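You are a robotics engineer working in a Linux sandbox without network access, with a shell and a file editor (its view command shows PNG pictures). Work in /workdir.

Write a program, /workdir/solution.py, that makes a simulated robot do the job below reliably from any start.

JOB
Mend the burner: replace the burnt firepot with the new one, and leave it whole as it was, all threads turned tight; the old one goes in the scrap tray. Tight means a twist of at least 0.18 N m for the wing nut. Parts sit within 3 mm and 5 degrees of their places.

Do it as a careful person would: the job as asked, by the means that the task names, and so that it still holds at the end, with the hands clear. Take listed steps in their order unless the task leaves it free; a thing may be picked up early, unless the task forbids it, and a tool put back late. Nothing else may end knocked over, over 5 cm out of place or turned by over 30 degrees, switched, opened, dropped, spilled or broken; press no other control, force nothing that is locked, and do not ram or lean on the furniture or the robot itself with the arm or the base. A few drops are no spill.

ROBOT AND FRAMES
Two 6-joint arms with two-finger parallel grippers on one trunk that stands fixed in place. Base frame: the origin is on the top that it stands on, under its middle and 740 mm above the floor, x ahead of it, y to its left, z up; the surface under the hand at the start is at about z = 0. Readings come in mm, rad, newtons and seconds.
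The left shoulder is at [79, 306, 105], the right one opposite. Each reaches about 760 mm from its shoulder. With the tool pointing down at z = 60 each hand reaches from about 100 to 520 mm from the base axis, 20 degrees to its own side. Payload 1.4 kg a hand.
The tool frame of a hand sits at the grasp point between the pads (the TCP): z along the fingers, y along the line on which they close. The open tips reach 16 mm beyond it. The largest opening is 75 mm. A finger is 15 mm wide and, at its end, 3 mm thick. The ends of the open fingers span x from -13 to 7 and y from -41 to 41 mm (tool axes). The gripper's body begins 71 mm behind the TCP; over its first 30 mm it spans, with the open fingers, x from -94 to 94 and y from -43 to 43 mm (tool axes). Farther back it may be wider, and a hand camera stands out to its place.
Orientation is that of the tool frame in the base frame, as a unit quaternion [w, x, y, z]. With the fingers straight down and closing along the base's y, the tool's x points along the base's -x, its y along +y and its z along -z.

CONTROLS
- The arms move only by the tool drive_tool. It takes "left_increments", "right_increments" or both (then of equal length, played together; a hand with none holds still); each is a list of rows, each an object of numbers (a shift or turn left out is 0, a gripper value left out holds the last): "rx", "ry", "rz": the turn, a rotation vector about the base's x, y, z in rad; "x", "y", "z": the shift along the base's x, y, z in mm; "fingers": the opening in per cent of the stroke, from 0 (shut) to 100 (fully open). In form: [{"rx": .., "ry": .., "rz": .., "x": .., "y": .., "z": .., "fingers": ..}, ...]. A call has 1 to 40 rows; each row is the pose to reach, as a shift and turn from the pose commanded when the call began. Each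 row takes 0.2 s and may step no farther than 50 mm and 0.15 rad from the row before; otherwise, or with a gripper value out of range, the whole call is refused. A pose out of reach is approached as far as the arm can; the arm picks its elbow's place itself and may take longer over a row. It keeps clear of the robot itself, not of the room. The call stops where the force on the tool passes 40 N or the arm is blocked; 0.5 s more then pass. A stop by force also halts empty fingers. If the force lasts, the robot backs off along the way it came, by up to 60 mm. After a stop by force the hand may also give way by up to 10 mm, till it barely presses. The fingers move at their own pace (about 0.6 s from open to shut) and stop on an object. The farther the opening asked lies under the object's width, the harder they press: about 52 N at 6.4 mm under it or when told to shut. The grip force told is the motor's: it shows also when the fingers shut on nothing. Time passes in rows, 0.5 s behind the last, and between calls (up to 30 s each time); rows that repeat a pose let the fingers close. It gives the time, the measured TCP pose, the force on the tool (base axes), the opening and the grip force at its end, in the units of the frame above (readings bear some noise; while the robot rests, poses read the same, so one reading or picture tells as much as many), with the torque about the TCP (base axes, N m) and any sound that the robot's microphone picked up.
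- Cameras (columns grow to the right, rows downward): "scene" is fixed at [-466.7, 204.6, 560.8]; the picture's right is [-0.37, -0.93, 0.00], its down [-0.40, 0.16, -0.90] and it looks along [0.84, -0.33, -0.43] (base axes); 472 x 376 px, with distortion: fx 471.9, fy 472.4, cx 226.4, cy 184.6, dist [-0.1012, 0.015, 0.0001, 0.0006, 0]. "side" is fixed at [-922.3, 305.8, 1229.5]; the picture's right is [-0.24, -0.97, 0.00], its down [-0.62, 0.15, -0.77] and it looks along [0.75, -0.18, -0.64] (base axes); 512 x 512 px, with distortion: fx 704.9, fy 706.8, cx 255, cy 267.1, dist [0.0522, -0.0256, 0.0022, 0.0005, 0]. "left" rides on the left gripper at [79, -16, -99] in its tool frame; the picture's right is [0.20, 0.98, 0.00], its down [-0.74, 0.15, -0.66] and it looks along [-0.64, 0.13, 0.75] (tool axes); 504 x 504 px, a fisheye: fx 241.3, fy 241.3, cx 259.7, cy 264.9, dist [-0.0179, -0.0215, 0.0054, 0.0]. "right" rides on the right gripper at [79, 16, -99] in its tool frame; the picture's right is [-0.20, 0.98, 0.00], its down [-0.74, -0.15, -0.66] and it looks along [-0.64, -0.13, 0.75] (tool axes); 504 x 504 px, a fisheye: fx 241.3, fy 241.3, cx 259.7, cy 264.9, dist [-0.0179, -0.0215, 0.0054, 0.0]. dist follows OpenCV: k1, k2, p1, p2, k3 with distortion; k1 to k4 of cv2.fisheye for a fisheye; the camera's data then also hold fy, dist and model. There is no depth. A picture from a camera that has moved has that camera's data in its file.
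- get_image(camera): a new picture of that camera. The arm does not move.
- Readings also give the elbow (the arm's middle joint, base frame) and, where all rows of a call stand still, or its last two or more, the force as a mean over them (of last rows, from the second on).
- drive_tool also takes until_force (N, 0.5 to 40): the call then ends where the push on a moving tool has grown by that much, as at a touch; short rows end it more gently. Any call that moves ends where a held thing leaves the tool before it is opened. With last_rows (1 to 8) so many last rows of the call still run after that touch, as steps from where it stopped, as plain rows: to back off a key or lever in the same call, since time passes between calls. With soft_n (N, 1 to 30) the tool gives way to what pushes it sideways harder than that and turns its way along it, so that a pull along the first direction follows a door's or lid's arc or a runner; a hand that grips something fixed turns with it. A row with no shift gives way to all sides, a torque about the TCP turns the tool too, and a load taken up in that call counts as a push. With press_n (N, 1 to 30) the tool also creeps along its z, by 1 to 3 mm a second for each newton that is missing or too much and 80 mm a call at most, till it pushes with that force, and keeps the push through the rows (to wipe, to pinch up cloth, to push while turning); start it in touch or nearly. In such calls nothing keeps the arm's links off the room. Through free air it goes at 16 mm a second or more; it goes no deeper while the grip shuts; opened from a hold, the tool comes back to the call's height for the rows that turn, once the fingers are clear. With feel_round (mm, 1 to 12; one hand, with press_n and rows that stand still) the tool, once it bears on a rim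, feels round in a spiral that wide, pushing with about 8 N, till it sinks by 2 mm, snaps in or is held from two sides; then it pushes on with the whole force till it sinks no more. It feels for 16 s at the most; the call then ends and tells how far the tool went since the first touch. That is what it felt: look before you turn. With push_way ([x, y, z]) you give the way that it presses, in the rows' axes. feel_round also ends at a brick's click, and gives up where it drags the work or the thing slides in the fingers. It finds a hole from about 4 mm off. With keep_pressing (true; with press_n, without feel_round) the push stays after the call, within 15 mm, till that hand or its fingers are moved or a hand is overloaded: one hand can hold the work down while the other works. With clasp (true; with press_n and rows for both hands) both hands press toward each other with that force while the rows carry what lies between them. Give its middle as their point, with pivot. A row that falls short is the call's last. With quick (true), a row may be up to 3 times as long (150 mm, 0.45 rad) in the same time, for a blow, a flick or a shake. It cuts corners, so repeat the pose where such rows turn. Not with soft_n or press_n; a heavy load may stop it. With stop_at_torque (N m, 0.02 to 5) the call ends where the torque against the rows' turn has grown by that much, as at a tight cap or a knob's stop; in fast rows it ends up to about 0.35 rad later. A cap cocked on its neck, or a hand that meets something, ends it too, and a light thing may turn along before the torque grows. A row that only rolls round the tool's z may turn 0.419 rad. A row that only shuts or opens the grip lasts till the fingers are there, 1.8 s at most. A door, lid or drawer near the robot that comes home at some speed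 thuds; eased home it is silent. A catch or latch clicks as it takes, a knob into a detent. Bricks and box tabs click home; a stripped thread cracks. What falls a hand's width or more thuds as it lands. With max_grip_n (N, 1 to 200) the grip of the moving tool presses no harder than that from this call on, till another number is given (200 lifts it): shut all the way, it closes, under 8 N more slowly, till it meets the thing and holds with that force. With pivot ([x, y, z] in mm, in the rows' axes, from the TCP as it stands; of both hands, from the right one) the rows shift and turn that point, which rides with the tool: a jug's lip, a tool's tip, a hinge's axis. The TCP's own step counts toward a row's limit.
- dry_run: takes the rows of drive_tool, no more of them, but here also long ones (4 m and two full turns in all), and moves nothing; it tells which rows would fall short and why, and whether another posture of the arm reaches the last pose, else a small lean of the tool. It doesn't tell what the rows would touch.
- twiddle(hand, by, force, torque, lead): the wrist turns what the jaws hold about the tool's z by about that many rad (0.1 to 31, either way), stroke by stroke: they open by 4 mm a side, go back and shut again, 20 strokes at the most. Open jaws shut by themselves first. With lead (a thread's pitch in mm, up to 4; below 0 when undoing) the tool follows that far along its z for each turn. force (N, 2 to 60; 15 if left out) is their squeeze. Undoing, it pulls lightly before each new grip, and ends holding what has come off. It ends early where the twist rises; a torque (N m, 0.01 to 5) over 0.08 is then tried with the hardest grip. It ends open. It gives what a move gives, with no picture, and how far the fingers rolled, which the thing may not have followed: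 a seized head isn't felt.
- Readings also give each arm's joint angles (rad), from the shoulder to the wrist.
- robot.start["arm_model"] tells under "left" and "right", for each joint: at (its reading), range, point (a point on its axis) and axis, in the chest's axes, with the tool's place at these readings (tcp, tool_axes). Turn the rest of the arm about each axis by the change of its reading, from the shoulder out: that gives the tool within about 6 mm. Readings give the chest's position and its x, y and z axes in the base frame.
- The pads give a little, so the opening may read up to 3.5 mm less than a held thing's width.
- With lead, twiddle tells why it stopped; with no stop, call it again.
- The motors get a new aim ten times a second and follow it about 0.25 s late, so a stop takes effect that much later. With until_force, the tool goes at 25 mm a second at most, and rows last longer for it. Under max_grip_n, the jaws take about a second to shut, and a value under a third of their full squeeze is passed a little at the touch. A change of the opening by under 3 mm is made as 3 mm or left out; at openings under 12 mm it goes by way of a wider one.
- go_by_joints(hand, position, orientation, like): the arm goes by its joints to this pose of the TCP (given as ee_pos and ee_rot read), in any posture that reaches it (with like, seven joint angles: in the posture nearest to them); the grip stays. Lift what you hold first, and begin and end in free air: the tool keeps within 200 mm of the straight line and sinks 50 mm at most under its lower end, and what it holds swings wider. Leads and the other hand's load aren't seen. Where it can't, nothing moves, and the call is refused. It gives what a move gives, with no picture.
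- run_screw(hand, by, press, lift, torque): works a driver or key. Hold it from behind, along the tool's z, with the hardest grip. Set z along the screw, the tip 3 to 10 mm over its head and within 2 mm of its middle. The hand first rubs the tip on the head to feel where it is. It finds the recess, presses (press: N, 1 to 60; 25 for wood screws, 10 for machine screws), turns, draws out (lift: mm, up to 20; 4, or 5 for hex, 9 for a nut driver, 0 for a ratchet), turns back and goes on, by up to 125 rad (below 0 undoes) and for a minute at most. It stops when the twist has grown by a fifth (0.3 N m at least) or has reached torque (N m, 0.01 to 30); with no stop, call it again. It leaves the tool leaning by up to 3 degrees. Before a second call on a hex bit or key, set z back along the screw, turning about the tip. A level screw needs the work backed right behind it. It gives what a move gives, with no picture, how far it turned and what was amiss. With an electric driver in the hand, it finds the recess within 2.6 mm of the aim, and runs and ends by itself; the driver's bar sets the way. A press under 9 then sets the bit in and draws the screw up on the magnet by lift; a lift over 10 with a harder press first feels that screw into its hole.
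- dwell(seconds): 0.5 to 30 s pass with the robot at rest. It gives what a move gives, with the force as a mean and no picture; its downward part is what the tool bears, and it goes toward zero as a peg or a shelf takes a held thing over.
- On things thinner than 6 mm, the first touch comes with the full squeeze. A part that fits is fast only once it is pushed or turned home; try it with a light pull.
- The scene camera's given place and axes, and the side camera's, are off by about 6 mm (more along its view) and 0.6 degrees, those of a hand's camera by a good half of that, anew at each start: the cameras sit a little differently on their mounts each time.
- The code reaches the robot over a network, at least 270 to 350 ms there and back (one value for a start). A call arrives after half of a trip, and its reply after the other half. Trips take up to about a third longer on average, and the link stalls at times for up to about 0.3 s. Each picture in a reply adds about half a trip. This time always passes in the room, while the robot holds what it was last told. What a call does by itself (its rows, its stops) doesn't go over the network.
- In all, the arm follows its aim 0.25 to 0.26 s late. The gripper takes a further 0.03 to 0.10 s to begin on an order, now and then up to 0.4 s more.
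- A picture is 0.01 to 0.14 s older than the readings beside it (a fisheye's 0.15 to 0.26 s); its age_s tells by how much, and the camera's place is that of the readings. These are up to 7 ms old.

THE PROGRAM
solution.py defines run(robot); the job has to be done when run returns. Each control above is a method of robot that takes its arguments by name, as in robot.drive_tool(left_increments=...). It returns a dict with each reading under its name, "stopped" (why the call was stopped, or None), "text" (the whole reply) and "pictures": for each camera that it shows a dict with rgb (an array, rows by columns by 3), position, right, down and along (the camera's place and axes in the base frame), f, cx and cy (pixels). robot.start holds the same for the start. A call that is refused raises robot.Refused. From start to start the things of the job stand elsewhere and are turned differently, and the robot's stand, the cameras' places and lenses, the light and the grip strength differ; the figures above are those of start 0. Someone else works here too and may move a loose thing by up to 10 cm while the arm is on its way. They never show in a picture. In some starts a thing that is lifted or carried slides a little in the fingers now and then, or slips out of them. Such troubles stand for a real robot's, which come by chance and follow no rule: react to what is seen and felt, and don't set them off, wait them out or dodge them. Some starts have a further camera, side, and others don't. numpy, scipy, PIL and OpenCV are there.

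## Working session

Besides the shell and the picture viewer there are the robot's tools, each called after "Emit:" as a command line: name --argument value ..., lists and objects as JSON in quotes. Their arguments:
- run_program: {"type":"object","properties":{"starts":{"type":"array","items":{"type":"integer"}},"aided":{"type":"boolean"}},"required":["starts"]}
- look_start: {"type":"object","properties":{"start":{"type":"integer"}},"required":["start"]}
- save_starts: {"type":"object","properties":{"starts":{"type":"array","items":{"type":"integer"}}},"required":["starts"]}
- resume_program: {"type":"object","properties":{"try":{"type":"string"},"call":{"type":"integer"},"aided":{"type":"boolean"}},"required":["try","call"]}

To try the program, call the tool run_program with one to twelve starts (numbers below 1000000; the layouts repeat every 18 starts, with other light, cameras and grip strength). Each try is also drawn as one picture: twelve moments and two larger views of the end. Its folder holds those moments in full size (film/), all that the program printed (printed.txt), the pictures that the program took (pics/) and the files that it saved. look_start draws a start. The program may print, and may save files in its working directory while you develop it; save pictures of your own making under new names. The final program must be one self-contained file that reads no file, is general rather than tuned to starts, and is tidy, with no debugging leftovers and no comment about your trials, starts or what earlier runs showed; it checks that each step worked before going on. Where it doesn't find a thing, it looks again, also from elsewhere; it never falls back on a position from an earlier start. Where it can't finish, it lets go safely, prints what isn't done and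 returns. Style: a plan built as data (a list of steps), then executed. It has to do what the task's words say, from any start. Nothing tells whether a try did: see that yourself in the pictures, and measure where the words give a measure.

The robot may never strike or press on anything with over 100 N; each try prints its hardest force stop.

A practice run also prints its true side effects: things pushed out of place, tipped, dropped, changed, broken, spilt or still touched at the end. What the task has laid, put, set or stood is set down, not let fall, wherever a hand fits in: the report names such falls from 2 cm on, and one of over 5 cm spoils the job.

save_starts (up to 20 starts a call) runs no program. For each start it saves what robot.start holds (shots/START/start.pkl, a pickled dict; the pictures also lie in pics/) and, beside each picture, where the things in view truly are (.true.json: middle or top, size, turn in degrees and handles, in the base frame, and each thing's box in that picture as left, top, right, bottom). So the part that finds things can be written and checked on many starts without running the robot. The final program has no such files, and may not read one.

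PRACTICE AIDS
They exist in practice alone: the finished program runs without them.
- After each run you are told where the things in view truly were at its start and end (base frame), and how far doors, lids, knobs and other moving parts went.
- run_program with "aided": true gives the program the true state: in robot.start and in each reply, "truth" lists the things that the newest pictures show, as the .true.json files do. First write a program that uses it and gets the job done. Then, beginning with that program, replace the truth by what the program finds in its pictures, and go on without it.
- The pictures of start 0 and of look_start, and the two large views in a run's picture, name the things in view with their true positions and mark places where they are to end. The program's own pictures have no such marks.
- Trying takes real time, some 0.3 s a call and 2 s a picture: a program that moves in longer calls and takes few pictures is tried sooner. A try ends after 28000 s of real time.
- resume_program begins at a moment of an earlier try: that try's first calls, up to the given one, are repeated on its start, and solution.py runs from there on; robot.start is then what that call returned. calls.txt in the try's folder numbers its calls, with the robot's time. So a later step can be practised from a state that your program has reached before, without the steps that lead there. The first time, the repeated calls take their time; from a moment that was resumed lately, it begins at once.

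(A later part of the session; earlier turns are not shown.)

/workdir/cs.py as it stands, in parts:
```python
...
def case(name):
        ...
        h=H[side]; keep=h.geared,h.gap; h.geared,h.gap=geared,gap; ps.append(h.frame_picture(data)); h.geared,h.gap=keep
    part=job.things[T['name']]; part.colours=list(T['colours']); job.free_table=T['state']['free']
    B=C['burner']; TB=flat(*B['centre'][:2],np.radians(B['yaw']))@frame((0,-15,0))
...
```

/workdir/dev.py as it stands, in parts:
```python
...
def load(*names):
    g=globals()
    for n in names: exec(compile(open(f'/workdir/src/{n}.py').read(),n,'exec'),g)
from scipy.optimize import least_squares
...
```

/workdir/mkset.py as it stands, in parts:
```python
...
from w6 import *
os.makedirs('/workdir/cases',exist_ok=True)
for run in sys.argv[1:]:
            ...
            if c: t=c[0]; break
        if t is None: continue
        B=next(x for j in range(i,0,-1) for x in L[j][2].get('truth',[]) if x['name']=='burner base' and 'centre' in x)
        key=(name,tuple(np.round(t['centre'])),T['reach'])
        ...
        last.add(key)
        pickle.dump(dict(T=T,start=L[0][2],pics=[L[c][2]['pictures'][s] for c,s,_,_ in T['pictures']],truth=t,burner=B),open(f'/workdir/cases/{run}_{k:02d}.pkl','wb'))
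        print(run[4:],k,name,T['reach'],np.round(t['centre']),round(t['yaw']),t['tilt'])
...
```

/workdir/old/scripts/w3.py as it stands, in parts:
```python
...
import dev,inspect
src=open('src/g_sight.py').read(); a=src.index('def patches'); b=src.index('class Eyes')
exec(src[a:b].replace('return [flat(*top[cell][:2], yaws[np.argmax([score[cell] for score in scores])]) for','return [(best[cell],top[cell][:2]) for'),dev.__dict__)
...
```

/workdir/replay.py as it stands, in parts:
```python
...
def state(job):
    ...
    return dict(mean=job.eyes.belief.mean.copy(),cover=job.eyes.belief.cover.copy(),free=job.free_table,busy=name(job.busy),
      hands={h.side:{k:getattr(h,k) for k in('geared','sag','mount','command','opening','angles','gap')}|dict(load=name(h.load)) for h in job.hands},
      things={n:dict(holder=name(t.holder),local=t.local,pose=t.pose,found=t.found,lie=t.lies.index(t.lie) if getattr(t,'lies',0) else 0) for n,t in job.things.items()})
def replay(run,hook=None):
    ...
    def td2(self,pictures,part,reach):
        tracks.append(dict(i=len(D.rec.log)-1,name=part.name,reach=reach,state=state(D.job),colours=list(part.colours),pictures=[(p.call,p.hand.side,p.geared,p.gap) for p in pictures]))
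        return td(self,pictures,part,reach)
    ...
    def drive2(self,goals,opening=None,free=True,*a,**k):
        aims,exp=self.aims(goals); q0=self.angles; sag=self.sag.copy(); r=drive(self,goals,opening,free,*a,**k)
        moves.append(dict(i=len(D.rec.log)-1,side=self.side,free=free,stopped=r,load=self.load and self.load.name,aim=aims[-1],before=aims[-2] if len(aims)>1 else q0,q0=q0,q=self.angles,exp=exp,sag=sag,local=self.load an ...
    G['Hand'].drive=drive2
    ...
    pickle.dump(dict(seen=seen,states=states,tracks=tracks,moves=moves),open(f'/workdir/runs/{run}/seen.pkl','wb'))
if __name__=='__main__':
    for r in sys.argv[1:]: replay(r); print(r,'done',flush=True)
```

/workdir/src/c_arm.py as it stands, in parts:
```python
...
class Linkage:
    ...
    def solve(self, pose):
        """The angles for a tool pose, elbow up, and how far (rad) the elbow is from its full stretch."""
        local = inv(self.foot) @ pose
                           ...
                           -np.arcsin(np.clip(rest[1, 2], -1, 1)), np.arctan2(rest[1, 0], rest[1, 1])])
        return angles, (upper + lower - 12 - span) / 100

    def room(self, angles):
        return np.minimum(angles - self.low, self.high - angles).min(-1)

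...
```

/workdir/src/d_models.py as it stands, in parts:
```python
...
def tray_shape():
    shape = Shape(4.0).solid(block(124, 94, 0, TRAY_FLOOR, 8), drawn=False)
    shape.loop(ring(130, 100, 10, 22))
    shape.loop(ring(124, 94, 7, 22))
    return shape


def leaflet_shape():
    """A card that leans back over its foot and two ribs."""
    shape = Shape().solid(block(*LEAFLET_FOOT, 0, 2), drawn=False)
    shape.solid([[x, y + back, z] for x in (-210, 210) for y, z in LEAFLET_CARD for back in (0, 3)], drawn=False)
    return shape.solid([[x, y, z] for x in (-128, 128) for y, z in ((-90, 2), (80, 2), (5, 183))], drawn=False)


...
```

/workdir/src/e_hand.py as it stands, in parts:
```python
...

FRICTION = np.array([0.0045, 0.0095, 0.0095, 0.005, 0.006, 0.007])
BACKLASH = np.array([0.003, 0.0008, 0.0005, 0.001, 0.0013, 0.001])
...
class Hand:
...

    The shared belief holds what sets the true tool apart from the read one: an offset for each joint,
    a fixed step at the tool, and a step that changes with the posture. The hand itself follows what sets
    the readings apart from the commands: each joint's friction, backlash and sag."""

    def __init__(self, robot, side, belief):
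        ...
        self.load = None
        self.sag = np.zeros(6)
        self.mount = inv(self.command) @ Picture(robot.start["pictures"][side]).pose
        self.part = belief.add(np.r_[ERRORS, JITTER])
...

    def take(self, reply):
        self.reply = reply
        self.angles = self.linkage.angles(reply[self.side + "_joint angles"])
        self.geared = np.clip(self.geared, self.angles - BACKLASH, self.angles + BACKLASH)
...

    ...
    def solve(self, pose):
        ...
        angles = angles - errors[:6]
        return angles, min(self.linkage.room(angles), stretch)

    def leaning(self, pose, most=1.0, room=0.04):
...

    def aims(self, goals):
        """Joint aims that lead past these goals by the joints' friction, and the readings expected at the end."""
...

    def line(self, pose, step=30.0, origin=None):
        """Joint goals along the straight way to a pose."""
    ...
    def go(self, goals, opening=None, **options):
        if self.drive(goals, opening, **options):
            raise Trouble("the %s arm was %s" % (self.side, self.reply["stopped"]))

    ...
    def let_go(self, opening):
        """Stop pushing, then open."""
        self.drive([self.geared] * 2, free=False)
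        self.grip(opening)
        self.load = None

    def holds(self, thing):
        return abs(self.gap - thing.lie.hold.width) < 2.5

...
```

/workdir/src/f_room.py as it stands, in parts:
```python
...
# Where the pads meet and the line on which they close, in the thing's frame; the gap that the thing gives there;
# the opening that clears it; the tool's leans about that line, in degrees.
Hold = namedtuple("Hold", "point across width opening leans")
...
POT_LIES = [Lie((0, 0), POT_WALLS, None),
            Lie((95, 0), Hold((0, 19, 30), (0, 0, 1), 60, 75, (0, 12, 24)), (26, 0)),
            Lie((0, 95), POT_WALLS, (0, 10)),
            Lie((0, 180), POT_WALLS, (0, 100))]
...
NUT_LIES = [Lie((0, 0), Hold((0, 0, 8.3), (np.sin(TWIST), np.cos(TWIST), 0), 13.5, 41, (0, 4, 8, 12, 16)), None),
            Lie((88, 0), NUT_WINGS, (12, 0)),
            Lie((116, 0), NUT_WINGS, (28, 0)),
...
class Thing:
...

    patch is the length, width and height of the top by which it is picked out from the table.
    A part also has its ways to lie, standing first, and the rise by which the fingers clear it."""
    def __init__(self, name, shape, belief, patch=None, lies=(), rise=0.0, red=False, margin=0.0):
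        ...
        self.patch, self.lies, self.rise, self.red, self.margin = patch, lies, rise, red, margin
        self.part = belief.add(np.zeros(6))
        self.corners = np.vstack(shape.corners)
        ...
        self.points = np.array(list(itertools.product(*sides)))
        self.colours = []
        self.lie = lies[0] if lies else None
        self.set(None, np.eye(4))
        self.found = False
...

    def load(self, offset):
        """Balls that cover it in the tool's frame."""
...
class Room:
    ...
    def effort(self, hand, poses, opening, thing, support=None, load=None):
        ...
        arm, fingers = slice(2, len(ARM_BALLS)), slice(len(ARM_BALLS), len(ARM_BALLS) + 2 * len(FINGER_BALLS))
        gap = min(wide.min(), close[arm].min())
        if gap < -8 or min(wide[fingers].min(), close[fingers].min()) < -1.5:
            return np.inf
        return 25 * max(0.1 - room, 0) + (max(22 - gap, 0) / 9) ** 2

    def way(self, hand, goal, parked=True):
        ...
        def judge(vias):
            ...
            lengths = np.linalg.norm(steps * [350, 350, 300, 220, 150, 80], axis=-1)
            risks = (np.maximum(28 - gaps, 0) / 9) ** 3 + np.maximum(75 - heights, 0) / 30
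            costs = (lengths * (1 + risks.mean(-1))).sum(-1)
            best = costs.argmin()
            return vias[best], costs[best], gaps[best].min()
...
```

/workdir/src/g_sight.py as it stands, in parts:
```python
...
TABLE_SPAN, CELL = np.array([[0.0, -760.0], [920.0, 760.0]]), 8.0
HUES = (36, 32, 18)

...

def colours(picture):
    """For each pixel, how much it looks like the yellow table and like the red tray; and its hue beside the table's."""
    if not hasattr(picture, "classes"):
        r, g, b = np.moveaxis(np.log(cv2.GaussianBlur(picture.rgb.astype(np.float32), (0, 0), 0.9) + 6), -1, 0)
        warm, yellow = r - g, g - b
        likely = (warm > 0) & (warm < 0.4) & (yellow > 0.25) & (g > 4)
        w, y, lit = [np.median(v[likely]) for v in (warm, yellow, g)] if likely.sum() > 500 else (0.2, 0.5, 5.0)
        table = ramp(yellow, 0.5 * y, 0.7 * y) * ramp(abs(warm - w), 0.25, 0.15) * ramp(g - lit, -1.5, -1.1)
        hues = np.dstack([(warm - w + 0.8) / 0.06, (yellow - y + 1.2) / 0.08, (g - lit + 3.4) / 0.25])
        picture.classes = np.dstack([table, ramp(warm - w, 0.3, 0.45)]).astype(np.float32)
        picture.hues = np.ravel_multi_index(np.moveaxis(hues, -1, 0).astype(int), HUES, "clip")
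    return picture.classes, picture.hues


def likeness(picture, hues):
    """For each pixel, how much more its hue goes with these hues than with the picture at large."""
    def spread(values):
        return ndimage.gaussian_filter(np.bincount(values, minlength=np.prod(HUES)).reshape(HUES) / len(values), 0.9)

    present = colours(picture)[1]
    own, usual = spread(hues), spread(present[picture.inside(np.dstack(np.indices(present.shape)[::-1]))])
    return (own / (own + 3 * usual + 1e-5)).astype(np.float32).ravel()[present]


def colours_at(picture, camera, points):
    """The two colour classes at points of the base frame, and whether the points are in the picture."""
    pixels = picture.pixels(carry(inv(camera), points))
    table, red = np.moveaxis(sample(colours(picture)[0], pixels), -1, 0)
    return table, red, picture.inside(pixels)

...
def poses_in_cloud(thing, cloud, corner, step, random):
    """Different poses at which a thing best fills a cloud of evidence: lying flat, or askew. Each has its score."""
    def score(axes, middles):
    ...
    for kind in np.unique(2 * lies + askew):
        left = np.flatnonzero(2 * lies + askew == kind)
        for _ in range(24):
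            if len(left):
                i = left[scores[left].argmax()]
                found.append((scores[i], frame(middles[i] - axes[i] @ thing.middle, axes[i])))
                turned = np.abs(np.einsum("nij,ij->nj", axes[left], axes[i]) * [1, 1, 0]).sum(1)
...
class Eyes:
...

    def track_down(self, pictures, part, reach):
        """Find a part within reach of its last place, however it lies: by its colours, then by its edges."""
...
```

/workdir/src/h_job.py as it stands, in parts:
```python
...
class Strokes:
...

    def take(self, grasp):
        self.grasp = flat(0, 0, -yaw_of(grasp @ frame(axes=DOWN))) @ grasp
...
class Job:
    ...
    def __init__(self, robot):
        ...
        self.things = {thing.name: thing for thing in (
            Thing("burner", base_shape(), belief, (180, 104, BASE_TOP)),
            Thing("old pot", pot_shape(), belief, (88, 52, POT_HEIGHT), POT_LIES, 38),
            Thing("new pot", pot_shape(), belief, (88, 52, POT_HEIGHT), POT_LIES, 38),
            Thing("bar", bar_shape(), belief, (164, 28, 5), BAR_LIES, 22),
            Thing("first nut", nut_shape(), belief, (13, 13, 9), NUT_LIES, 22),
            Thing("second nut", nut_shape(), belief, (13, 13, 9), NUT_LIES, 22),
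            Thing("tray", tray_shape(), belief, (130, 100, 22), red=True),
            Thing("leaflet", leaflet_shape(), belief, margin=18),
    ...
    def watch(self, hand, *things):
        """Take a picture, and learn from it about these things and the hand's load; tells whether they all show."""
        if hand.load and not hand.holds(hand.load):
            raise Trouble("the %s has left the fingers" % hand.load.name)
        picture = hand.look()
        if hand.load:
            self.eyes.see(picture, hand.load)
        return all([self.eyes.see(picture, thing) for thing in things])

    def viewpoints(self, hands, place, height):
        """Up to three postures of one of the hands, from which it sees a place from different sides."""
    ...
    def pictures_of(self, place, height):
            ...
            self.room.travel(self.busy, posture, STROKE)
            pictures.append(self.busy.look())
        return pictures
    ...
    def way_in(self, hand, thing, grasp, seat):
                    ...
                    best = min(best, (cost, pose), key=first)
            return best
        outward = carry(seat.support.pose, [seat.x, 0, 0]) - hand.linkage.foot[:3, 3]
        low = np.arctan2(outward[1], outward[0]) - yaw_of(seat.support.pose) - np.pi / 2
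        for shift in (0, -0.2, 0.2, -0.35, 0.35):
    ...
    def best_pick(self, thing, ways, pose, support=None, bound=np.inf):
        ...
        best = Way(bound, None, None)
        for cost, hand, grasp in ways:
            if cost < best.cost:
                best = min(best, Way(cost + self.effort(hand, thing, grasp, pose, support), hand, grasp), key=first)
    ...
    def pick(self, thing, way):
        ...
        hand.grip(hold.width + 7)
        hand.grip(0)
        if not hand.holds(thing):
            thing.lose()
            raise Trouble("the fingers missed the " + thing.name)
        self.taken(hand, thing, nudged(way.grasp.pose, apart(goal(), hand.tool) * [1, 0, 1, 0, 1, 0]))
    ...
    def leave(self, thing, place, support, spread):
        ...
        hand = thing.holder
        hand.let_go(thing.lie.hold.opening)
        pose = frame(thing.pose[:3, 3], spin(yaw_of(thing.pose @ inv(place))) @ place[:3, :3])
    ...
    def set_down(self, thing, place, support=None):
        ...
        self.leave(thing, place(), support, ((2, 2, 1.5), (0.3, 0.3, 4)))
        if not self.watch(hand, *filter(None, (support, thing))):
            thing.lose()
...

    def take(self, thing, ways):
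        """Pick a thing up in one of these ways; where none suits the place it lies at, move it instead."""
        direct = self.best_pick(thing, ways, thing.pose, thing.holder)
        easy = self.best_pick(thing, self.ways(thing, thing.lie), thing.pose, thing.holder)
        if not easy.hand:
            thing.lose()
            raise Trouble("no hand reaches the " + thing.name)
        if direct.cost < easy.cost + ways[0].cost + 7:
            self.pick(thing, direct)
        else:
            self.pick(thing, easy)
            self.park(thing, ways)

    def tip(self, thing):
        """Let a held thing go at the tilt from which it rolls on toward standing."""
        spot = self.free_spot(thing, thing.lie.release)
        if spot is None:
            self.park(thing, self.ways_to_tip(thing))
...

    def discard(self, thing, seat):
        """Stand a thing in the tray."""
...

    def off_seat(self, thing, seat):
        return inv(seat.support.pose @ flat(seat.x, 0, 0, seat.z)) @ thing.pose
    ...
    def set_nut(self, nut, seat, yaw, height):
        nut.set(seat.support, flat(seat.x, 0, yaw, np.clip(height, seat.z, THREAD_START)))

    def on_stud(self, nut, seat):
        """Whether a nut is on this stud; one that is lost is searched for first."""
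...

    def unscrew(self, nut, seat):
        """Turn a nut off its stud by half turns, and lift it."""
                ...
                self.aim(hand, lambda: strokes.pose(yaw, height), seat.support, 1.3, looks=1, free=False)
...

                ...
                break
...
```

View /workdir/pics/z.png

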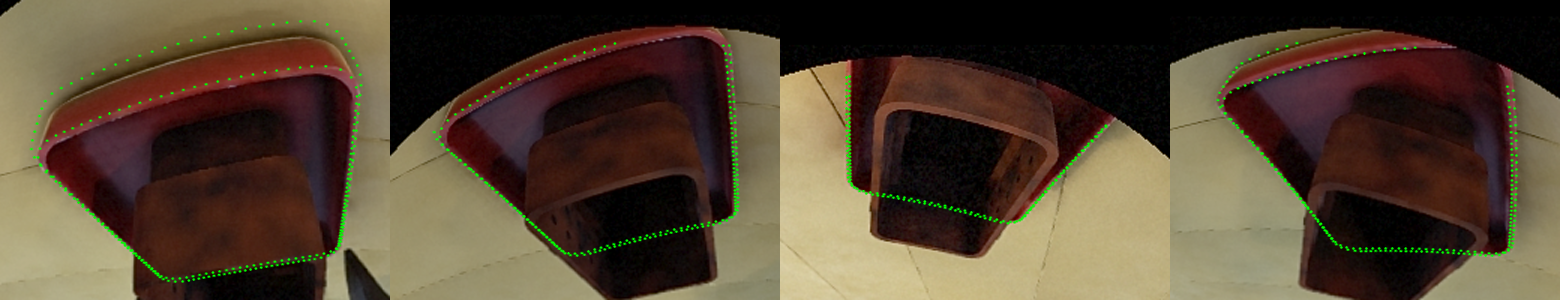

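```bash
cd /workdir && mkdir -p old/v3 && cp src/* old/v3/ && cat > /tmp/ed1.py <<'E'
import re
def sub(f,a,b,n=1):
    p='/workdir/src/'+f; s=open(p).read(); assert s.count(a)>=1,(f,a); assert n!=1 or s.count(a)==1,(f,a,s.count(a)); open(p,'w').write(s.replace(a,b))
if __name__=='__main__':
    sub('c_arm.py','''"""The angles for a tool pose, elbow up, and how far (rad) the elbow is from its full stretch."""''','''"""The angles for a tool pose, elbow up, and the room that is left to the arm's full stretch."""''')
    sub('c_arm.py','(upper + lower - 12 - span) / 100','(upper + lower - 5 - span) / 200')
    sub('c_arm.py','''    def room(self, angles):''','''    def rates(self, angles, point):
        """How a point of the tool's frame shifts, and how the tool turns, with each joint."""
        links = self.links(angles)
        axes = links[np.arange(6), :3, JOINT_AXES]
        return np.vstack([np.cross(axes, carry(links[6], point) - links[:6, :3, 3]).T, axes.T])

    def room(self, angles):''')
    sub('d_models.py','''    shape = Shape(4.0).solid(block(124, 94, 0, TRAY_FLOOR, 8), drawn=False)
    shape.loop(ring(130, 100, 10, 22))
    shape.loop(ring(124, 94, 7, 22))
''','''    shape = Shape(4.0).solid(block(124, 94, 0, TRAY_FLOOR, 8), drawn=False)
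    shape.edges = Shape(4.0).solid(block(130, 100, 0, 20.5, 11), sharp=np.pi).edges
    shape.loop(ring(126, 96, 10, 22))
''')
    sub('d_models.py','''    """A card that leans back over its foot and two ribs."""
    shape = Shape().solid(block(*LEAFLET_FOOT, 0, 2), drawn=False)
    shape.solid([[x, y + back, z]''','''    """A card that leans back on two ribs, over a flat foot."""
    shape = Shape().solid([[x, y + back, z]''')
    sub('e_hand.py','''FRICTION = np.array([0.0045, 0.0095, 0.0095, 0.005, 0.006, 0.007])''','''FRICTION = np.array([0.0045, 0.011, 0.009, 0.005, 0.006, 0.007])
SOFTNESS = np.array([0, 0.04, 0.054, 0.25, 0.25, 0.25]) / 1000
BIAS, DRIFT = np.full(6, 0.004), np.array([1.0] * 3 + [0.003] * 3)''')
    sub('e_hand.py','''a step that changes with the posture. The hand itself follows what sets
    the readings apart from the commands: each joint's friction, backlash and sag."""''','''a step that changes with the posture. The hand's own belief holds what sets
    the readings apart from the commands, friction aside: a bias for each joint, a drift of the commanded
    pose, and the sag under a load."""''')
    sub('e_hand.py','''        self.sag = np.zeros(6)
''','''        self.barred = []
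        self.servo = Belief()
        self.bias, self.drift, heft = self.servo.add(BIAS), self.servo.add(DRIFT), self.servo.add([0.3])
        self.servo.mean[heft] = 1.0
''')
    sub('e_hand.py','''        return angles, min(self.linkage.room(angles), stretch)
''','''        barred = [np.abs(angles - posture)[:4].max() - 0.25 for posture in self.barred]
        return angles, min(self.linkage.room(angles), stretch, *barred)
''')
    s=open('/workdir/src/e_hand.py').read(); a=s.index('    def aims(self'); b=s.index('    def line(self')
    s=s[:a]+'''    def sag_slope(self, angles):
        """How the readings' lag behind their aims depends on the hand's own belief, at this posture."""
        weight, middle = (self.load.weight, carry(self.load.local, self.load.middle)) if self.load else (0, UP)
        levers = self.linkage.rates(angles, middle)[2]
        return np.c_[np.eye(6), np.linalg.pinv(self.linkage.rates(angles, np.zeros(3))), -weight * SOFTNESS * levers]

    def sag(self, angles):
        return np.clip(self.sag_slope(angles) @ self.servo.mean, -0.08, 0.08)

    def aims(self, goals):
        """Joint aims that lead past these goals by the joints' friction, and the readings expected at the end."""
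        last, lead = self.angles, self.linkage.solve(self.command)[0] + self.sag(self.angles) - self.angles
        lead = np.clip(lead, -1.4 * FRICTION, 1.4 * FRICTION)
        aims, geared = [], self.geared
        for goal in goals:
            moving, way = np.abs(goal - geared) > 0.0012, np.sign(goal - geared)
            lead = np.where(moving, way * FRICTION, lead * 0.5)
            geared, last = np.where(moving, goal, geared), np.where(moving, goal + way * BACKLASH, last)
            aims.append(np.clip(last + lead - self.sag(last), self.linkage.low + 0.004, self.linkage.high - 0.004))
        return aims, last

    def send(self, poses, opening=None, quick=False, **options):
        """Command these poses, one to a row where the step allows it; tells why the call stopped, or None."""
        rows, last = [], self.command
        for pose in poses:
            step = apart(last, pose)
            count = int(max(norm(step[:3]) / 49, norm(step[3:]) / 0.147) / (3 if quick else 1)) + 1
            rows += [between(last, pose, (k + 1) / count) for k in range(count)]
            last = pose
        if opening is not None:
            self.opening = opening
        if quick:
            options["quick"] = True
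        for start in range(0, len(rows), 40):
            increments = []
            for pose in rows[start:start + 40]:
                step = np.r_[pose[:3, 3] - self.command[:3, 3], turn_of(pose[:3, :3] @ self.command[:3, :3].T)]
                increments.append(dict(zip(("x", "y", "z", "rx", "ry", "rz"), map(float, step))))
                if opening is not None:
                    increments[-1]["fingers"] = float(np.clip(100 * opening / STROKE, 0, 100))
            reply = self.robot.drive_tool(**{self.side + "_increments": increments}, **options)
            self.take(reply)
            self.command = pose
            if "robot's body" in reply["text"]:
                self.barred.append(self.linkage.solve(last)[0])
            if reply["stopped"] or "out of reach" in reply["text"]:
                self.servo.fade(self.drift, 0.0, 3 * DRIFT)
                sag = self.sag(self.angles) if self.load and self.holds(self.load) else np.zeros(6)
                self.command = self.linkage.tool(self.angles - sag + np.clip(sag, -FRICTION, FRICTION))
                return reply["stopped"] or "held back from a pose out of reach"
        return None

    def drive(self, goals, opening=None, free=True, wait=0, **options):
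        """Lead the readings along joint goals; in free air, learn from where they end."""
        before = self.angles
        moved = np.abs(goals[-1] - before) @ [1, 1, 1, 0.5, 0.5, 0.3]
        self.servo.fade(self.bias, np.exp(-3.7 * moved), BIAS)
        aims, expected = self.aims(goals)
        stopped = self.send([self.command] * wait + list(self.linkage.tool(np.array(aims))), opening, **options)
        if free and not stopped:
            noise = np.where(np.abs(expected - before) > 0.001, 0.002, 0.006)
            self.servo.learn(self.sag_slope(self.angles), np.clip(self.angles - expected, -0.02, 0.02), np.diag(noise ** 2))
        self.belief.fade(self.part[12:], np.exp(-np.sqrt(20 * moved)), JITTER)
        self.belief.loosen(self.part[:12], np.diag(0.001 * moved * ERRORS ** 2))
        return stopped

'''+s[b:]; open('/workdir/src/e_hand.py','w').write(s)
    sub('e_hand.py','''        if self.drive(goals, opening, **options):
            raise Trouble("the %s arm was %s" % (self.side, self.reply["stopped"]))''','''        stopped = self.drive(goals, opening, **options)
        if stopped:
            raise Trouble("the %s arm was %s" % (self.side, stopped))''')
    sub('e_hand.py','''        """Stop pushing, then open."""
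        self.drive([self.geared] * 2, free=False)
        self.grip(opening)
        self.load = None
''','''        """Neither push nor bear any more, then open."""
        self.load = None
        self.drive([self.geared] * 3, free=False)
        self.grip(opening)
''')
    sub('e_hand.py','abs(self.gap - thing.lie.hold.width) < 2.5','abs(self.gap - thing.width) < 2.5')
    sub('e_hand.py','''        self.reply = reply
''','')
E
python3 /tmp/ed1.py; grep -n "reply" src/[f-i]*.py src/z_dev.py | cut -c1-120
```

```text
src/z_dev.py:88:        send(self,[self.command]*3,min(self.gap+6,75)); send(self,[self.command]*3,0); self.reply=dict(s
```

```bash
cd /workdir && cat > /tmp/ed2.py <<'E'
import sys; sys.path.insert(0,'/tmp')
from ed1 import sub
def cut(f,a,b,new):
    p='/workdir/src/'+f; s=open(p).read(); i=s.index(a); j=s.index(b,i) if b else len(s); open(p,'w').write(s[:i]+new+s[j:])
if __name__=='__main__':
    F='f_room.py'
    sub(F,'Lie((95, 0), Hold((0, 19, 30)','Lie((81, 0), Hold((0, 19, 30)'); sub(F,'Lie((0, 95), POT_WALLS','Lie((0, 81), POT_WALLS'); sub(F,'Lie((88, 0), NUT_WINGS','Lie((90, 0), NUT_WINGS')
    sub(F,'''the opening that clears it; the tool's leans about that line, in degrees.''','''the opening that clears it; the tool's leans about that line, in degrees. A mere pinch has only gap and opening.''')
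    cut(F,'    patch is the length','        self.part = belief','''    patch is the length, width and height of the top by which it is picked out from the table; top is the
    height at which things can lie on it. A part also has its ways to lie, standing first, the rise by which
    the fingers clear it, and its weight beside a firepot's."""

    def __init__(self, name, shape, belief, patch=None, lies=(), rise=0.0, weight=0.0, top=0.0, red=False, margin=0.0):
        self.name, self.shape, self.belief, self.patch, self.lies = name, shape, belief, patch, lies
        self.rise, self.weight, self.top, self.red, self.margin = rise, weight, top, red, margin
''')
    sub(F,'''        self.lie = lies[0] if lies else None
''','''        self.lie, self.width = (lies[0], lies[0].hold.width) if lies else (None, None)
''')
    sub(F,'''    def load(self, offset):''','''    def pinches(self):
        """Grasps from above, each with a cost, that shut on whatever part of it lies between the fingers."""
        pose = self.pose
        for yaw, lean, shift in itertools.product(np.arange(12) * np.pi / 6, (0, -0.35, 0.35, -0.7, 0.7), (0, -0.55, 0.55)):
            tool = frame(carry(pose, self.middle + [shift * self.high[0], 0, 0]),
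                         spin(yaw_of(pose) + yaw) @ turn([0, lean, 0]) @ DOWN)
            edges = carry(inv(tool) @ pose, self.shape.edges[:, :3])
            edges = edges[np.abs(edges[:, 0]) < 9]
            low, high = edges.min(0), edges.max(0)
            width = high[1] - low[1]
            if width < STROKE - 10:
                tool = tool @ frame([0, low[1] + width / 2, min(high[2], low[2] + 25) - 16])
                tips = carry(tool, finger_balls(width)[:, :3])[:, 2].min()
                tool = raised(tool, max(carry(pose, self.corners)[:, 2].min() + 0.8 - tips, 0))
                yield (2 * abs(lean) + 5 * abs(shift) + 3 * abs(np.sin(2 * yaw)),
                       Grasp(inv(pose) @ tool, Hold(None, None, width, width + 10, None)))

    def load(self, offset):''')
    sub(F,'''        gap = min(wide.min(), close[arm].min())
        if gap < -8 or min(wide[fingers].min(), close[fingers].min()) < -1.5:
            return np.inf
        return 25 * max(0.1 - room, 0) + (max(22 - gap, 0) / 9) ** 2
''','''        gap, rub = min(wide.min(), close[arm].min()), -1.5 - min(wide[fingers].min(), close[fingers].min())
        if gap < -8 or rub > 3:
            return np.inf
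        return 25 * max(0.1 - room, 0) + (max(22 - gap, 0) / 9) ** 2 + 5 * max(rub, 0)
''')
    sub(F,'''np.maximum(75 - heights, 0) / 30
''','''np.maximum(75 - heights, 0) / 30
            risks += bool(hand.load) * np.maximum(heights - 130, 0) / 40
''')
    G='g_sight.py'
    sub(G,'HUES = (36, 32, 18)','LOOKS = (36, 32, 18, 8)')
    cut(G,'def colours(picture)','def colours_at','''def colours(picture):
    """For each pixel, how much it looks like the yellow table and like the red tray; and its look beside the table's.

    A look is a cell in the space of two hues, brightness and texture."""
    if not hasattr(picture, "classes"):
        r, g, b = np.moveaxis(np.log(cv2.GaussianBlur(picture.rgb.astype(np.float32), (0, 0), 0.9) + 6), -1, 0)
        warm, yellow = r - g, g - b
        likely = (warm > 0) & (warm < 0.4) & (yellow > 0.25) & (g > 4)
        w, y, lit = [np.median(v[likely]) for v in (warm, yellow, g)] if likely.sum() > 500 else (0.2, 0.5, 5.0)
        table = ramp(yellow, 0.5 * y, 0.7 * y) * ramp(abs(warm - w), 0.25, 0.15) * ramp(g - lit, -1.5, -1.1)
        texture = cv2.GaussianBlur(np.hypot(*np.gradient(g)), (0, 0), 1.5)
        looks = np.array([(warm - w + 0.8) / 0.06, (yellow - y + 1.2) / 0.08, (g - lit + 3.4) / 0.25,
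                          np.log(texture / 0.008 + 1e-6) / 0.45])
        picture.classes = np.dstack([table, ramp(warm - w, 0.3, 0.45)]).astype(np.float32)
        picture.looks = np.ravel_multi_index(looks.astype(int), LOOKS, "clip")
    return picture.classes, picture.looks


def likeness(picture, looks):
    """For each pixel, how much more its look goes with these looks than with the picture at large."""
    def spread(values):
        return ndimage.gaussian_filter(np.bincount(values, minlength=np.prod(LOOKS)).reshape(LOOKS) / len(values), 0.9)

    present = colours(picture)[1]
    own, usual = spread(looks), spread(present[picture.inside(np.dstack(np.indices(present.shape)[::-1]))])
    return (own / (own + 3 * usual + 3e-6)).astype(np.float32).ravel()[present]


''')
    cut(G,'    def track_down(',None,'''    def fix_view(self, picture, mark):
        """Correct a picture's camera by a mark, if that is in view, and keep it so."""
        if picture.inside(picture.pixels(carry(self.view(picture, mark)[0], mark.middle))):
            self.see(picture, mark)
        camera = picture.pose_at(self.belief.mean)
        picture.pose_at = lambda mean: camera
        return picture

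    def at_rest(self, part, pose):
        """The lie nearest to a pose; the pose made level, unless the part leans on something; whether it could be so."""
        lie, pose = max(((lie, pose @ flat(0, 0, yaw)) for lie in part.lies for yaw in (0, np.pi)),
                        key=lambda both: tilted(both[0].tilt)[2] @ both[1][2, :3])
        others, middle = [other for other in self.things if other.known and other is not part], carry(pose, part.middle)
        level = max(other.top * (np.abs(carry(inv(other.pose), middle)[:2]) < other.high[:2]).all() for other in others)
        rest = part.resting(lie.tilt)
        rest = flat(*middle[:2], yaw_of(pose @ inv(rest)), level) @ rest
        level = tilt_of(pose @ inv(rest)) < 0.1 + 3 / part.high[0] and abs(carry(rest, part.middle)[2] - middle[2]) < 11
        leaning = min(other.distance(carry(pose, part.corners)).min() for other in others) < 7
        return lie, pose if leaning and not level else rest, leaning or level

    def track_down(self, pictures, part, reach):
        """Find a part within reach of its last place, however it lies: by its looks, then by its edges."""
        def fits(pose):
            return [locate(picture, part.shape, [inv(camera) @ pose], doubt(4, 3, part.middle), screen, 8, 1)
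                    for picture, camera, screen in zip(pictures, cameras, screens)]

        part.found = False
        step = max(reach / 70, 2.0)
        corner = np.r_[part.place[:2] - reach, -12.0]
        cells = np.moveaxis(np.indices((int(2 * reach / step),) * 2 + (int(156 / step),)), 0, -1)
        cloud = self.evidence(pictures, part, corner + step * cells.reshape(-1, 3)).reshape(cells.shape[:3])
        kinds = poses_in_cloud(part, cloud, corner, step, self.random)
        best = max(kind[0][0] for kind in kinds)
        guesses = [pose for kind in kinds for score, pose in kind if score > min(best - 0.15, kind[0][0] - 0.06)]
        cameras = [picture.pose_at(self.belief.mean) for picture in pictures]
        screens = [self.scenery(picture, part)[1] for picture in pictures]
        poses = []
        for picture, camera, screen in zip(pictures, cameras, screens):
            near = [inv(camera) @ pose for pose in guesses]
            poses += [camera @ fit.pose for fit in likely_fits(picture, part.shape, near, doubt(5, 8, part.middle), screen, 8, 8)]
        pose, seen = max(((pose, fits(pose)) for pose in poses), default=(None, []),
                         key=lambda both: sum(fit.merit for fit in both[1]) * (1 if self.at_rest(part, both[0])[2] else 0.7))
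        seen = [(picture, fit) for picture, fit in zip(pictures, seen) if fit.share > 0.42]
        if best < 0 or not seen:
            return False
        part.set(None, pose, 15, 15)
        for picture, fit in seen:
            self.learn(picture, part, fit, 1.0)
        part.lie, pose, _ = self.at_rest(part, part.pose)
        part.set(None, pose, 3, 2.5)
        return True
''')
    sub(G,'''"""Different poses at which a thing best fills a cloud of evidence: lying flat, or askew. Each has its score."""''','''"""For each lie, level or askew, different poses at which a thing best fills a cloud of evidence, with their scores."""''')
    sub(G,'''        left = np.flatnonzero(2 * lies + askew == kind)
''','''        left = np.flatnonzero(2 * lies + askew == kind)
        found.append([])
''')
    sub(G,'found.append((scores[i], frame','found[-1].append((scores[i], frame')
    sub(G,'part.colours','part.looks',0); sub(G,'note_colours','note_looks',0); sub(F,'self.colours','self.looks')
    H='h_job.py'
    sub(H,'(180, 104, BASE_TOP)),','(180, 104, BASE_TOP), top=BASE_TOP),'); sub(H,'POT_LIES, 38)','POT_LIES, 38, 1.0)',0); sub(H,'BAR_LIES, 22)','BAR_LIES, 22, 0.7)'); sub(H,'(130, 100, 22), red=True','(130, 100, 22), top=TRAY_FLOOR, red=True')
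    sub(H,'pictures.append(self.busy.look())','pictures.append(self.eyes.fix_view(self.busy.look(), self.burner))')
    sub(H,'''tells whether they all show."""''','''tells whether the last one shows."""''')
    sub(H,'''        return all([self.eyes.see(picture, thing) for thing in things])''','''        return [self.eyes.see(picture, thing) for thing in things][-1:] == [True]''')
    cut(H,'        for cost, hand, grasp in ways:\n            if cost < best.cost','        return best\n\n    def free_spot','''        for cost, hand, wide in ways:
            narrow = Grasp(wide.pose, wide.hold._replace(opening=wide.hold.width + 9))
            for cost, grasp in ((cost, wide), (cost + 4, narrow)):
                if cost < best.cost:
                    best = min(best, Way(cost + self.effort(hand, thing, grasp, pose, support), hand, grasp), key=first)
''')
    sub(H,'''        hand.grip(0)
        if not hand.holds(thing):
            thing.lose()''','''        hand.grip(0)
        thing.width = hold.width if hold.leans else max(hand.gap, 4)
        if not hand.holds(thing):
            thing.lose()''')
    sub(H,'hand.let_go(thing.lie.hold.opening)','hand.let_go(np.clip(thing.width + 15, thing.lie.hold.opening, STROKE))')
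    cut(H,'    def take(self','    def tip(','''    def take(self, thing, ways):
        """Pick a thing up in one of these ways; where none suits the place it lies at, move it instead."""
        pinches = [Way(cost + 12, hand, grasp) for cost, grasp in thing.pinches() for hand in self.hands]
        direct = self.best_pick(thing, ways, thing.pose, thing.holder)
        easy = self.best_pick(thing, self.ways(thing, thing.lie) + sorted(pinches, key=first), thing.pose, thing.holder)
        if not easy.hand:
            thing.lose()
            raise Trouble("no hand reaches the " + thing.name)
        if direct.cost < easy.cost + ways[0].cost + 7:
            self.pick(thing, direct)
        else:
            self.pick(thing, easy)
            self.park(thing, ways)
            if not easy.grasp.hold.leans:
                thing.lose()

''')
    cut(H,'    def discard(','    def off_seat','''    def lies_in(self, thing, tray):
        """Whether a thing lies level on the tray's floor; one that is lost is searched for first."""
        if not thing.known:
            self.search(thing)
        pose = inv(tray.pose) @ thing.pose
        level = tilt_of(pose @ inv(thing.resting(thing.lie.tilt))) < 0.1 and carry(pose, thing.corners)[:, 2].min() < 14
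        return level and not thing.held and (np.abs(carry(pose, thing.middle)[:2]) < 32).all()

    def discard(self, thing, seat):
        """Stand a thing in the tray."""
        if not self.lies_in(thing, seat.support):
            pose = self.fetch(thing, seat)
            self.set_down(thing, lambda: seat.support.pose @ pose, seat.support)
            if not self.lies_in(thing, seat.support):
                raise Trouble("the %s doesn't stand well in the %s" % (thing.name, seat.support.name))

''')
    sub(H,'''        nut.set(seat.support, flat(seat.x, 0, yaw, np.clip(height, seat.z, THREAD_START)))
''','''        nut.set(seat.support, flat(seat.x, 0, yaw, np.clip(height, seat.z, THREAD_START)))
        nut.lie, nut.width = nut.lies[0], nut.lies[0].hold.width
''')
    cut(H,'    def unscrew(','    def start_thread','''    def stroke(self, strokes, nut, yaws, step, limit):
        """Shut the fingers on a nut and turn it from one yaw to the other; tells whether that met this torque."""
        hand, height = strokes.hand, nut.local[2, 3]
        hand.reach(strokes.pose(yaws[0], height), 1.4, 10, tries=2, free=False)
        end = max(height + PITCH * (yaws[1] - yaws[0]) / (2 * np.pi), strokes.seat.z)
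        stopped = hand.drive(strokes.sweep(yaws, (height, end), step), 0, free=False, wait=1, quick=True, stop_at_torque=limit)
        if not hand.holds(nut):
            raise Trouble("the fingers missed the " + nut.name)
        self.set_nut(nut, strokes.seat, yaws[1] + TWIST * np.sign(yaws[0] - yaws[1]), end)
        return bool(stopped)

    def lifts_off(self, strokes, nut, yaw):
        """Lift a gripped nut off its stud, if a light pull moves it."""
        hand = strokes.hand
        if not strokes.comes_up(yaw, nut.local[2, 3]):
            return False
        self.taken(hand, nut, flat(0, 0, TWIST) @ strokes.grasp)
        hand.rise(12, 5, free=False)
        self.watch(hand, strokes.seat.support)
        hand.rise(20)
        return True

    def unscrew(self, nut, seat):
        """Turn a nut off its stud by half turns, and lift it."""
        strokes, yaw = self.come_to_nut(nut, seat, TWIST)
        hand = strokes.hand
        if nut.local[2, 3] > THREAD_START - 2.5:
            # At the end of the stud it may lie loose, or be caught askew: then it is first turned in.
            hand.reach(strokes.pose(yaw, nut.local[2, 3]), 1.4, 10, tries=2, free=False)
            hand.grip(0)
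            if hand.holds(nut) and self.lifts_off(strokes, nut, yaw):
                return
            self.stroke(strokes, nut, (yaw, strokes.low), 0.2, 0.3)
            strokes.swing((strokes.low, strokes.high), nut.local[2, 3])
            self.stroke(strokes, nut, (strokes.high, strokes.low), 0.2, 0.3)
            yaw = strokes.low
        for count in range(20):
            height = nut.local[2, 3]
            if count % 3 == 1:
                self.aim(hand, lambda: strokes.pose(yaw, height), seat.support, 1.3, looks=1, free=False)
            near_end = height > THREAD_START - 2
            if self.stroke(strokes, nut, (yaw, strokes.high), 0.1 if count < 2 else 0.3, 0.45 if near_end else 1.0):
                raise Trouble("the %s is jammed" % nut.name)
            if near_end and self.lifts_off(strokes, nut, strokes.high):
                return
            yaw = strokes.low
            strokes.swing((strokes.high, yaw), nut.local[2, 3])
        raise Trouble("the %s doesn't come off" % nut.name)

    def take_off(self, nut, seat):
        """Unscrew a nut and stand it on the table."""
        if self.on_stud(nut, seat):
            self.unscrew(nut, seat)
        self.lay_aside(nut, seat)

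''')
    cut(H,'''            hand.reach(strokes.pose(yaw, height), 1.4, 10, tries=2, free=False)
            sunk =''','''            elif self.tighten''','''            step, limit = (0.3, 0.3) if height > seat.z + 1.7 else (0.085, 0.17)
            if not self.stroke(strokes, nut, (yaw, strokes.low), step, limit):
                friction.append(hand.torque[2])
''')
    sub(H,'strokes.swing((strokes.low, yaw), sunk)','strokes.swing((strokes.low, yaw), nut.local[2, 3])')
    cut('i_plan.py','    Step(Job.unscrew, "first','    Step(Job.lay_aside, "bar"','''    Step(Job.take_off, "first nut", "first stud", "unscrew the first wing nut and lay it aside"),
    Step(Job.take_off, "second nut", "second stud", "unscrew the second wing nut and lay it aside"),
''')
    Z='z_dev.py'
    sub(Z,"; self.reply=dict(self.reply,stopped='test drop')",''); sub(Z,'Dev.step<8','Dev.step<6',0); sub(Z,'come_to_nut unscrew','come_to_nut take_off unscrew')
E
python3 /tmp/ed2.py; sed -i 's/note_colours/note_looks/; s/part.colours=/part.looks=/' w6.py cs.py; sed -i "s/colours=list(part.colours)/colours=list(getattr(part,'looks',None) or part.colours)/; s/'geared','sag','mount'/'geared','mount'/; s/sag=self.sag.copy(); //; s/,sag=sag//" replay.py; cat fake.py | head -50
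```

```text
"""A kinematic stand-in for the robot and the things, to catch plain bugs and check planning without the simulator."""
import pickle,json,sys,time,numpy as np,os
G={}; exec(compile(open('/workdir/solution.py').read(),'solution.py','exec'),G); globals().update({k:v for k,v in G.items() if not k.startswith('__')})
class Fake:
    class Refused(Exception): pass
    def __init__(s,n):
        s.start=pickle.load(open(f'/workdir/shots/{n}/start.pkl','rb')); s.true={}
        for c in ('scene','side','left','right'):
            f=f'/workdir/shots/{n}/pics/000_{c}.true.json'
            for t in json.load(open(f))['things'] if os.path.exists(f) else []:
                if 'centre' in t: s.true[t['name']]=flat(*t['centre'][:2],np.radians(t['yaw']))@frame((0,-15*(t['name']=='burner base'),0))
        s.state={k:v for k,v in s.start.items() if k not in('pictures','truth')}; s.least={}; s.strokes=0
        s.L={h:Linkage(s.start,h) for h in('left','right')}; s.cmd={h:s.L[h].tool(s.L[h].angles(s.start[h+'_joint angles'])) for h in s.L}
        B=Belief(); s.leaf=Thing('leaflet',leaflet_shape(),B); s.leaf.set(None,s.true['leaflet'])
    def get_image(s,camera): s.state['t']+=.5; return {'pictures':{camera:s.start['pictures'][camera]}}
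    def drive_tool(s,**k):
        s.state['stopped']=None
        for h in s.L:
            rows=k.get(h+'_increments')
            if not rows: continue
            hand=Dev.job.hands[h=='right']
            last=T0=s.cmd[h]; L=s.L[h]; q=L.angles(s.state[h+'_joint angles']); F=FRICTION
            assert 1<=len(rows)<=40
            for w in rows:
                T=frame(T0[:3,3]+[w['x'],w['y'],w['z']],turn([w['rx'],w['ry'],w['rz']])@T0[:3,:3]); d=apart(last,T); m=3 if k.get('quick') else 1
                assert np.linalg.norm(d[:3])<=50*m and np.linalg.norm(d[3:])<=.15*m,d
                a,st=L.solve(T); last=T
                if L.room(a)<-1e-3 or st<-.12: note('out of reach',h,L.room(a),st)
                q=np.clip(q,a-F,a+F)
                m,r=hand.balls(q,load=hand.burden); g=(s.leaf.distance(m)-r).min(); key=Fake.step
                s.least[key]=min(s.least.get(key,999),g)
                if 'fingers' in w: s.state[h+'_finger_gap']=max(w['fingers']*.75,Fake.width)
            s.cmd[h]=T; s.state[h+'_joint angles']=list(np.insert(q/L.signs+JOINT_ZEROS,2,0)); s.state['t']=round(s.state['t']+len(rows)*.2+.85,1)
            s.state[h+'_ft_torque']=[0,0,.05]
            if Fake.tight and k.get('stop_at_torque',1)<.2: s.state['stopped']='torque'; s.state[h+'_ft_torque']=[0,0,.5]
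        return dict(s.state)
Fake.step='wake'; Fake.width=13.5; Fake.tight=True
def survey(job):
    r=Dev.rec.robot; Fake.step='survey'
    for hand,(swing,roll) in itertools.product(job.hands,OVERVIEWS[0]): job.room.travel(hand,high_posture(-swing*np.sign(hand.linkage.foot[1,3]),roll))
    for n in('burner','tray','new pot','leaflet'): job.things[n].set(None,r.true[Dev.names[n]])
    cells=plane(TABLE_SPAN,CELL); bare=(cells[...,0]>110)&(cells[...,0]<800)&(abs(cells[...,1])<650)
    for n in('burner','tray','new pot','leaflet'): bare&=job.things[n].distance(cells+[0,0,1.])>12
    job.free_table=CELL*cv2.distanceTransform(np.pad(bare,1).astype(np.uint8),cv2.DIST_L2,5)[1:-1,1:-1]
PLAN[1]=PLAN[1]._replace(action=survey)
def wrapstep(a):
    def f(job,*x):
        Fake.step=a.__name__
        if x: Fake.width=x[0].lie.hold.width
        return a(job,*x)
```

```bash
cd /workdir && export OMP_NUM_THREADS=1 OPENBLAS_NUM_THREADS=1; cat > /tmp/ed3.py <<'E'
import sys; sys.path.insert(0,'/tmp')
from ed2 import *
H='h_job.py'
cut(H,'''        picture = hand.look()
        if hand.load:''','    def viewpoints','''        picture, shows = hand.look(), False
        for thing in filter(None, (hand.load, *things)):
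            shows = self.eyes.see(picture, thing)
        return shows

''')
sub(H,'self.watch(hand, *filter(None, (support, thing)))','self.watch(hand, support, thing)')
E
python3 /tmp/ed3.py; sed -i "s/if not getattr(v,'x',0): pass//" w6.py; python3 - <<'E'
s=open('/workdir/w6.py').read()
s=s.replace("for a,b in v.items(): setattr(H[k],a,b if a!='load' else job.things.get(b))","for a,b in v.items():\n            if a!='sag': setattr(H[k],a,b if a!='load' else job.things.get(b))")
open('/workdir/w6.py','w').write(s)
s=open('/workdir/mkset.py').read()
s=s.replace("        if t is None: continue\n","        if (run,k) in MANUAL: t=MANUAL[run,k]\n        if t is None: continue\n").replace("os.makedirs","MANUAL={('013_start32',k):dict(centre=np.array([0,0,11.]),yaw=0,tilt=0) for k in(0,1)}\nos.makedirs")
s=s.replace("        pickle.dump(dict(T=T,start=L[0][2],","        if run.startswith('013'): T=dict(T,colours=make(run,T['pictures'][0][0]).things[name].looks)\n        pickle.dump(dict(T=T,start=L[0][2],")
open('/workdir/mkset.py','w').write(s)
E
(python3 mkset.py 013_start{19,22,25,26,28} >/dev/null & python3 mkset.py 013_start3{0,1,2,3,4} >/dev/null; wait)
cat > tcase.py <<'E'
import sys
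from cs import *
for n in [n for pat in sys.argv[1:] for n in names(pat)]:
    job,ps,part,C=case(n); t0=time.time(); T=C['T']; part.found=False
    if not hasattr(T,'fixed'):
        for p in ps[:3]:
            job.eyes.belief.fade(p.hand.part[12:],0,JITTER); job.eyes.fix_view(p,job.burner)
    if T['reach']==50 and norm(part.place-C['place'])>40 and '32_0' not in n: continue
    ok=job.eyes.track_down(ps,part,T['reach']); t=C['truth']
    print(n[9:],part.name[-3:],T['reach'],ok,'d',np.round(part.place-C['place']).astype(int),'lie',part.lie.tilt,'tilt %.0f/%d'%(np.degrees(tilt_of(part.pose)),t['tilt']),'yaw %.0f'%np.degrees(wrap(yaw_of(part.pose)-np.radians(t['yaw']),np.pi)),'%.0fs'%(time.time()-t0),flush=True)
E
(python3 tcase.py start1 start2 > /tmp/o1 2>&1 & python3 tcase.py start3 > /tmp/o2 2>&1; wait); cat /tmp/o1 /tmp/o2
```

```text
Traceback (most recent call last):
  File "/workdir/tcase.py", line 4, in <module>
    job,ps,part,C=case(n); t0=time.time(); T=C['T']; part.found=False
                  ~~~~^^^
  File "/workdir/cs.py", line 4, in case
    C=pickle.load(open(f'/workdir/cases/{name}.pkl','rb')); T=C['T']; job=Job(R(C['start'])); H={h.side:h for h in job.hands}; restore(job,T['state']); ps=[]
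                                                                          ^^^
NameError: name 'Job' is not defined
Traceback (most recent call last):
  File "/workdir/tcase.py", line 4, in <module>
    job,ps,part,C=case(n); t0=time.time(); T=C['T']; part.found=False
                  ~~~~^^^
  File "/workdir/cs.py", line 4, in case
    C=pickle.load(open(f'/workdir/cases/{name}.pkl','rb')); T=C['T']; job=Job(R(C['start'])); H={h.side:h for h in job.hands}; restore(job,T['state']); ps=[]
                                                                          ^^^
NameError: name 'Job' is not definedTraceback (most recent call last):
  File "/tmp/ed3.py", line 4, in <module>
    cut(H,'''        picture = hand.look()
    ~~~^^^^^^^^^^^^^^^^^^^^^^^^^^^^^^^^^^^
            if hand.load:''','    def viewpoints','''        picture, shows = hand.look(), False
            ^^^^^^^^^^^^^^^^^^^^^^^^^^^^^^^^^^^^^^^^^^^^^^^^^^^^^^^^^^^^^^^^^^^^^^^^^^^^^^^^^^^^
    ...<3 lines>...
    
    
    ''')
    ^^^^
  File "/tmp/ed2.py", line 4, in cut
    p='/workdir/src/'+f; s=open(p).read(); i=s.index(a); j=s.index(b,i) if b else len(s); open(p,'w').write(s[:i]+new+s[j:])
                                             ~~~~~~~^^^
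ValueError: substring not found
Traceback (most recent call last):
  File "/workdir/mkset.py", line 21, in <module>
    if run.startswith('013'): T=dict(T,colours=make(run,T['pictures'][0][0]).things[name].looks)
                                               ~~~~^^^^^^^^^^^^^^^^^^^^^^^^^
  File "/workdir/w6.py", line 18, in make
    L=logs(run); job=Job(R(L[0][2])); H={h.side:h for h in job.hands}
                     ^^^
NameError: name 'Job' is not defined
Traceback (most recent call last):
  File "/workdir/mkset.py", line 21, in <module>
    if run.startswith('013'): T=dict(T,colours=make(run,T['pictures'][0][0]).things[name].looks)
                                               ~~~~^^^^^^^^^^^^^^^^^^^^^^^^^
  File "/workdir/w6.py", line 18, in make
    L=logs(run); job=Job(R(L[0][2])); H={h.side:h for h in job.hands}
                     ^^^
NameError: name 'Job' is not defined
```

```bash
cd /workdir && wc -l src/*; head -5 src/h_job.py; grep -n "^class\|^def " src/h_job.py
```

```text
  253 src/a_geom.py
  136 src/b_fit.py
   87 src/c_arm.py
   88 src/d_models.py
  272 src/e_hand.py
  271 src/f_room.py
  373 src/g_sight.py
  308 src/h_job.py
   43 src/i_plan.py
   22 src/rec.py
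  100 src/z_dev.py
 1953 total
# ---------------------------------------------------------------- turning a nut

STROKE_OPENING, THREAD_START, TIGHT = 55.0, 93.3, 0.3


6:class Strokes:
```

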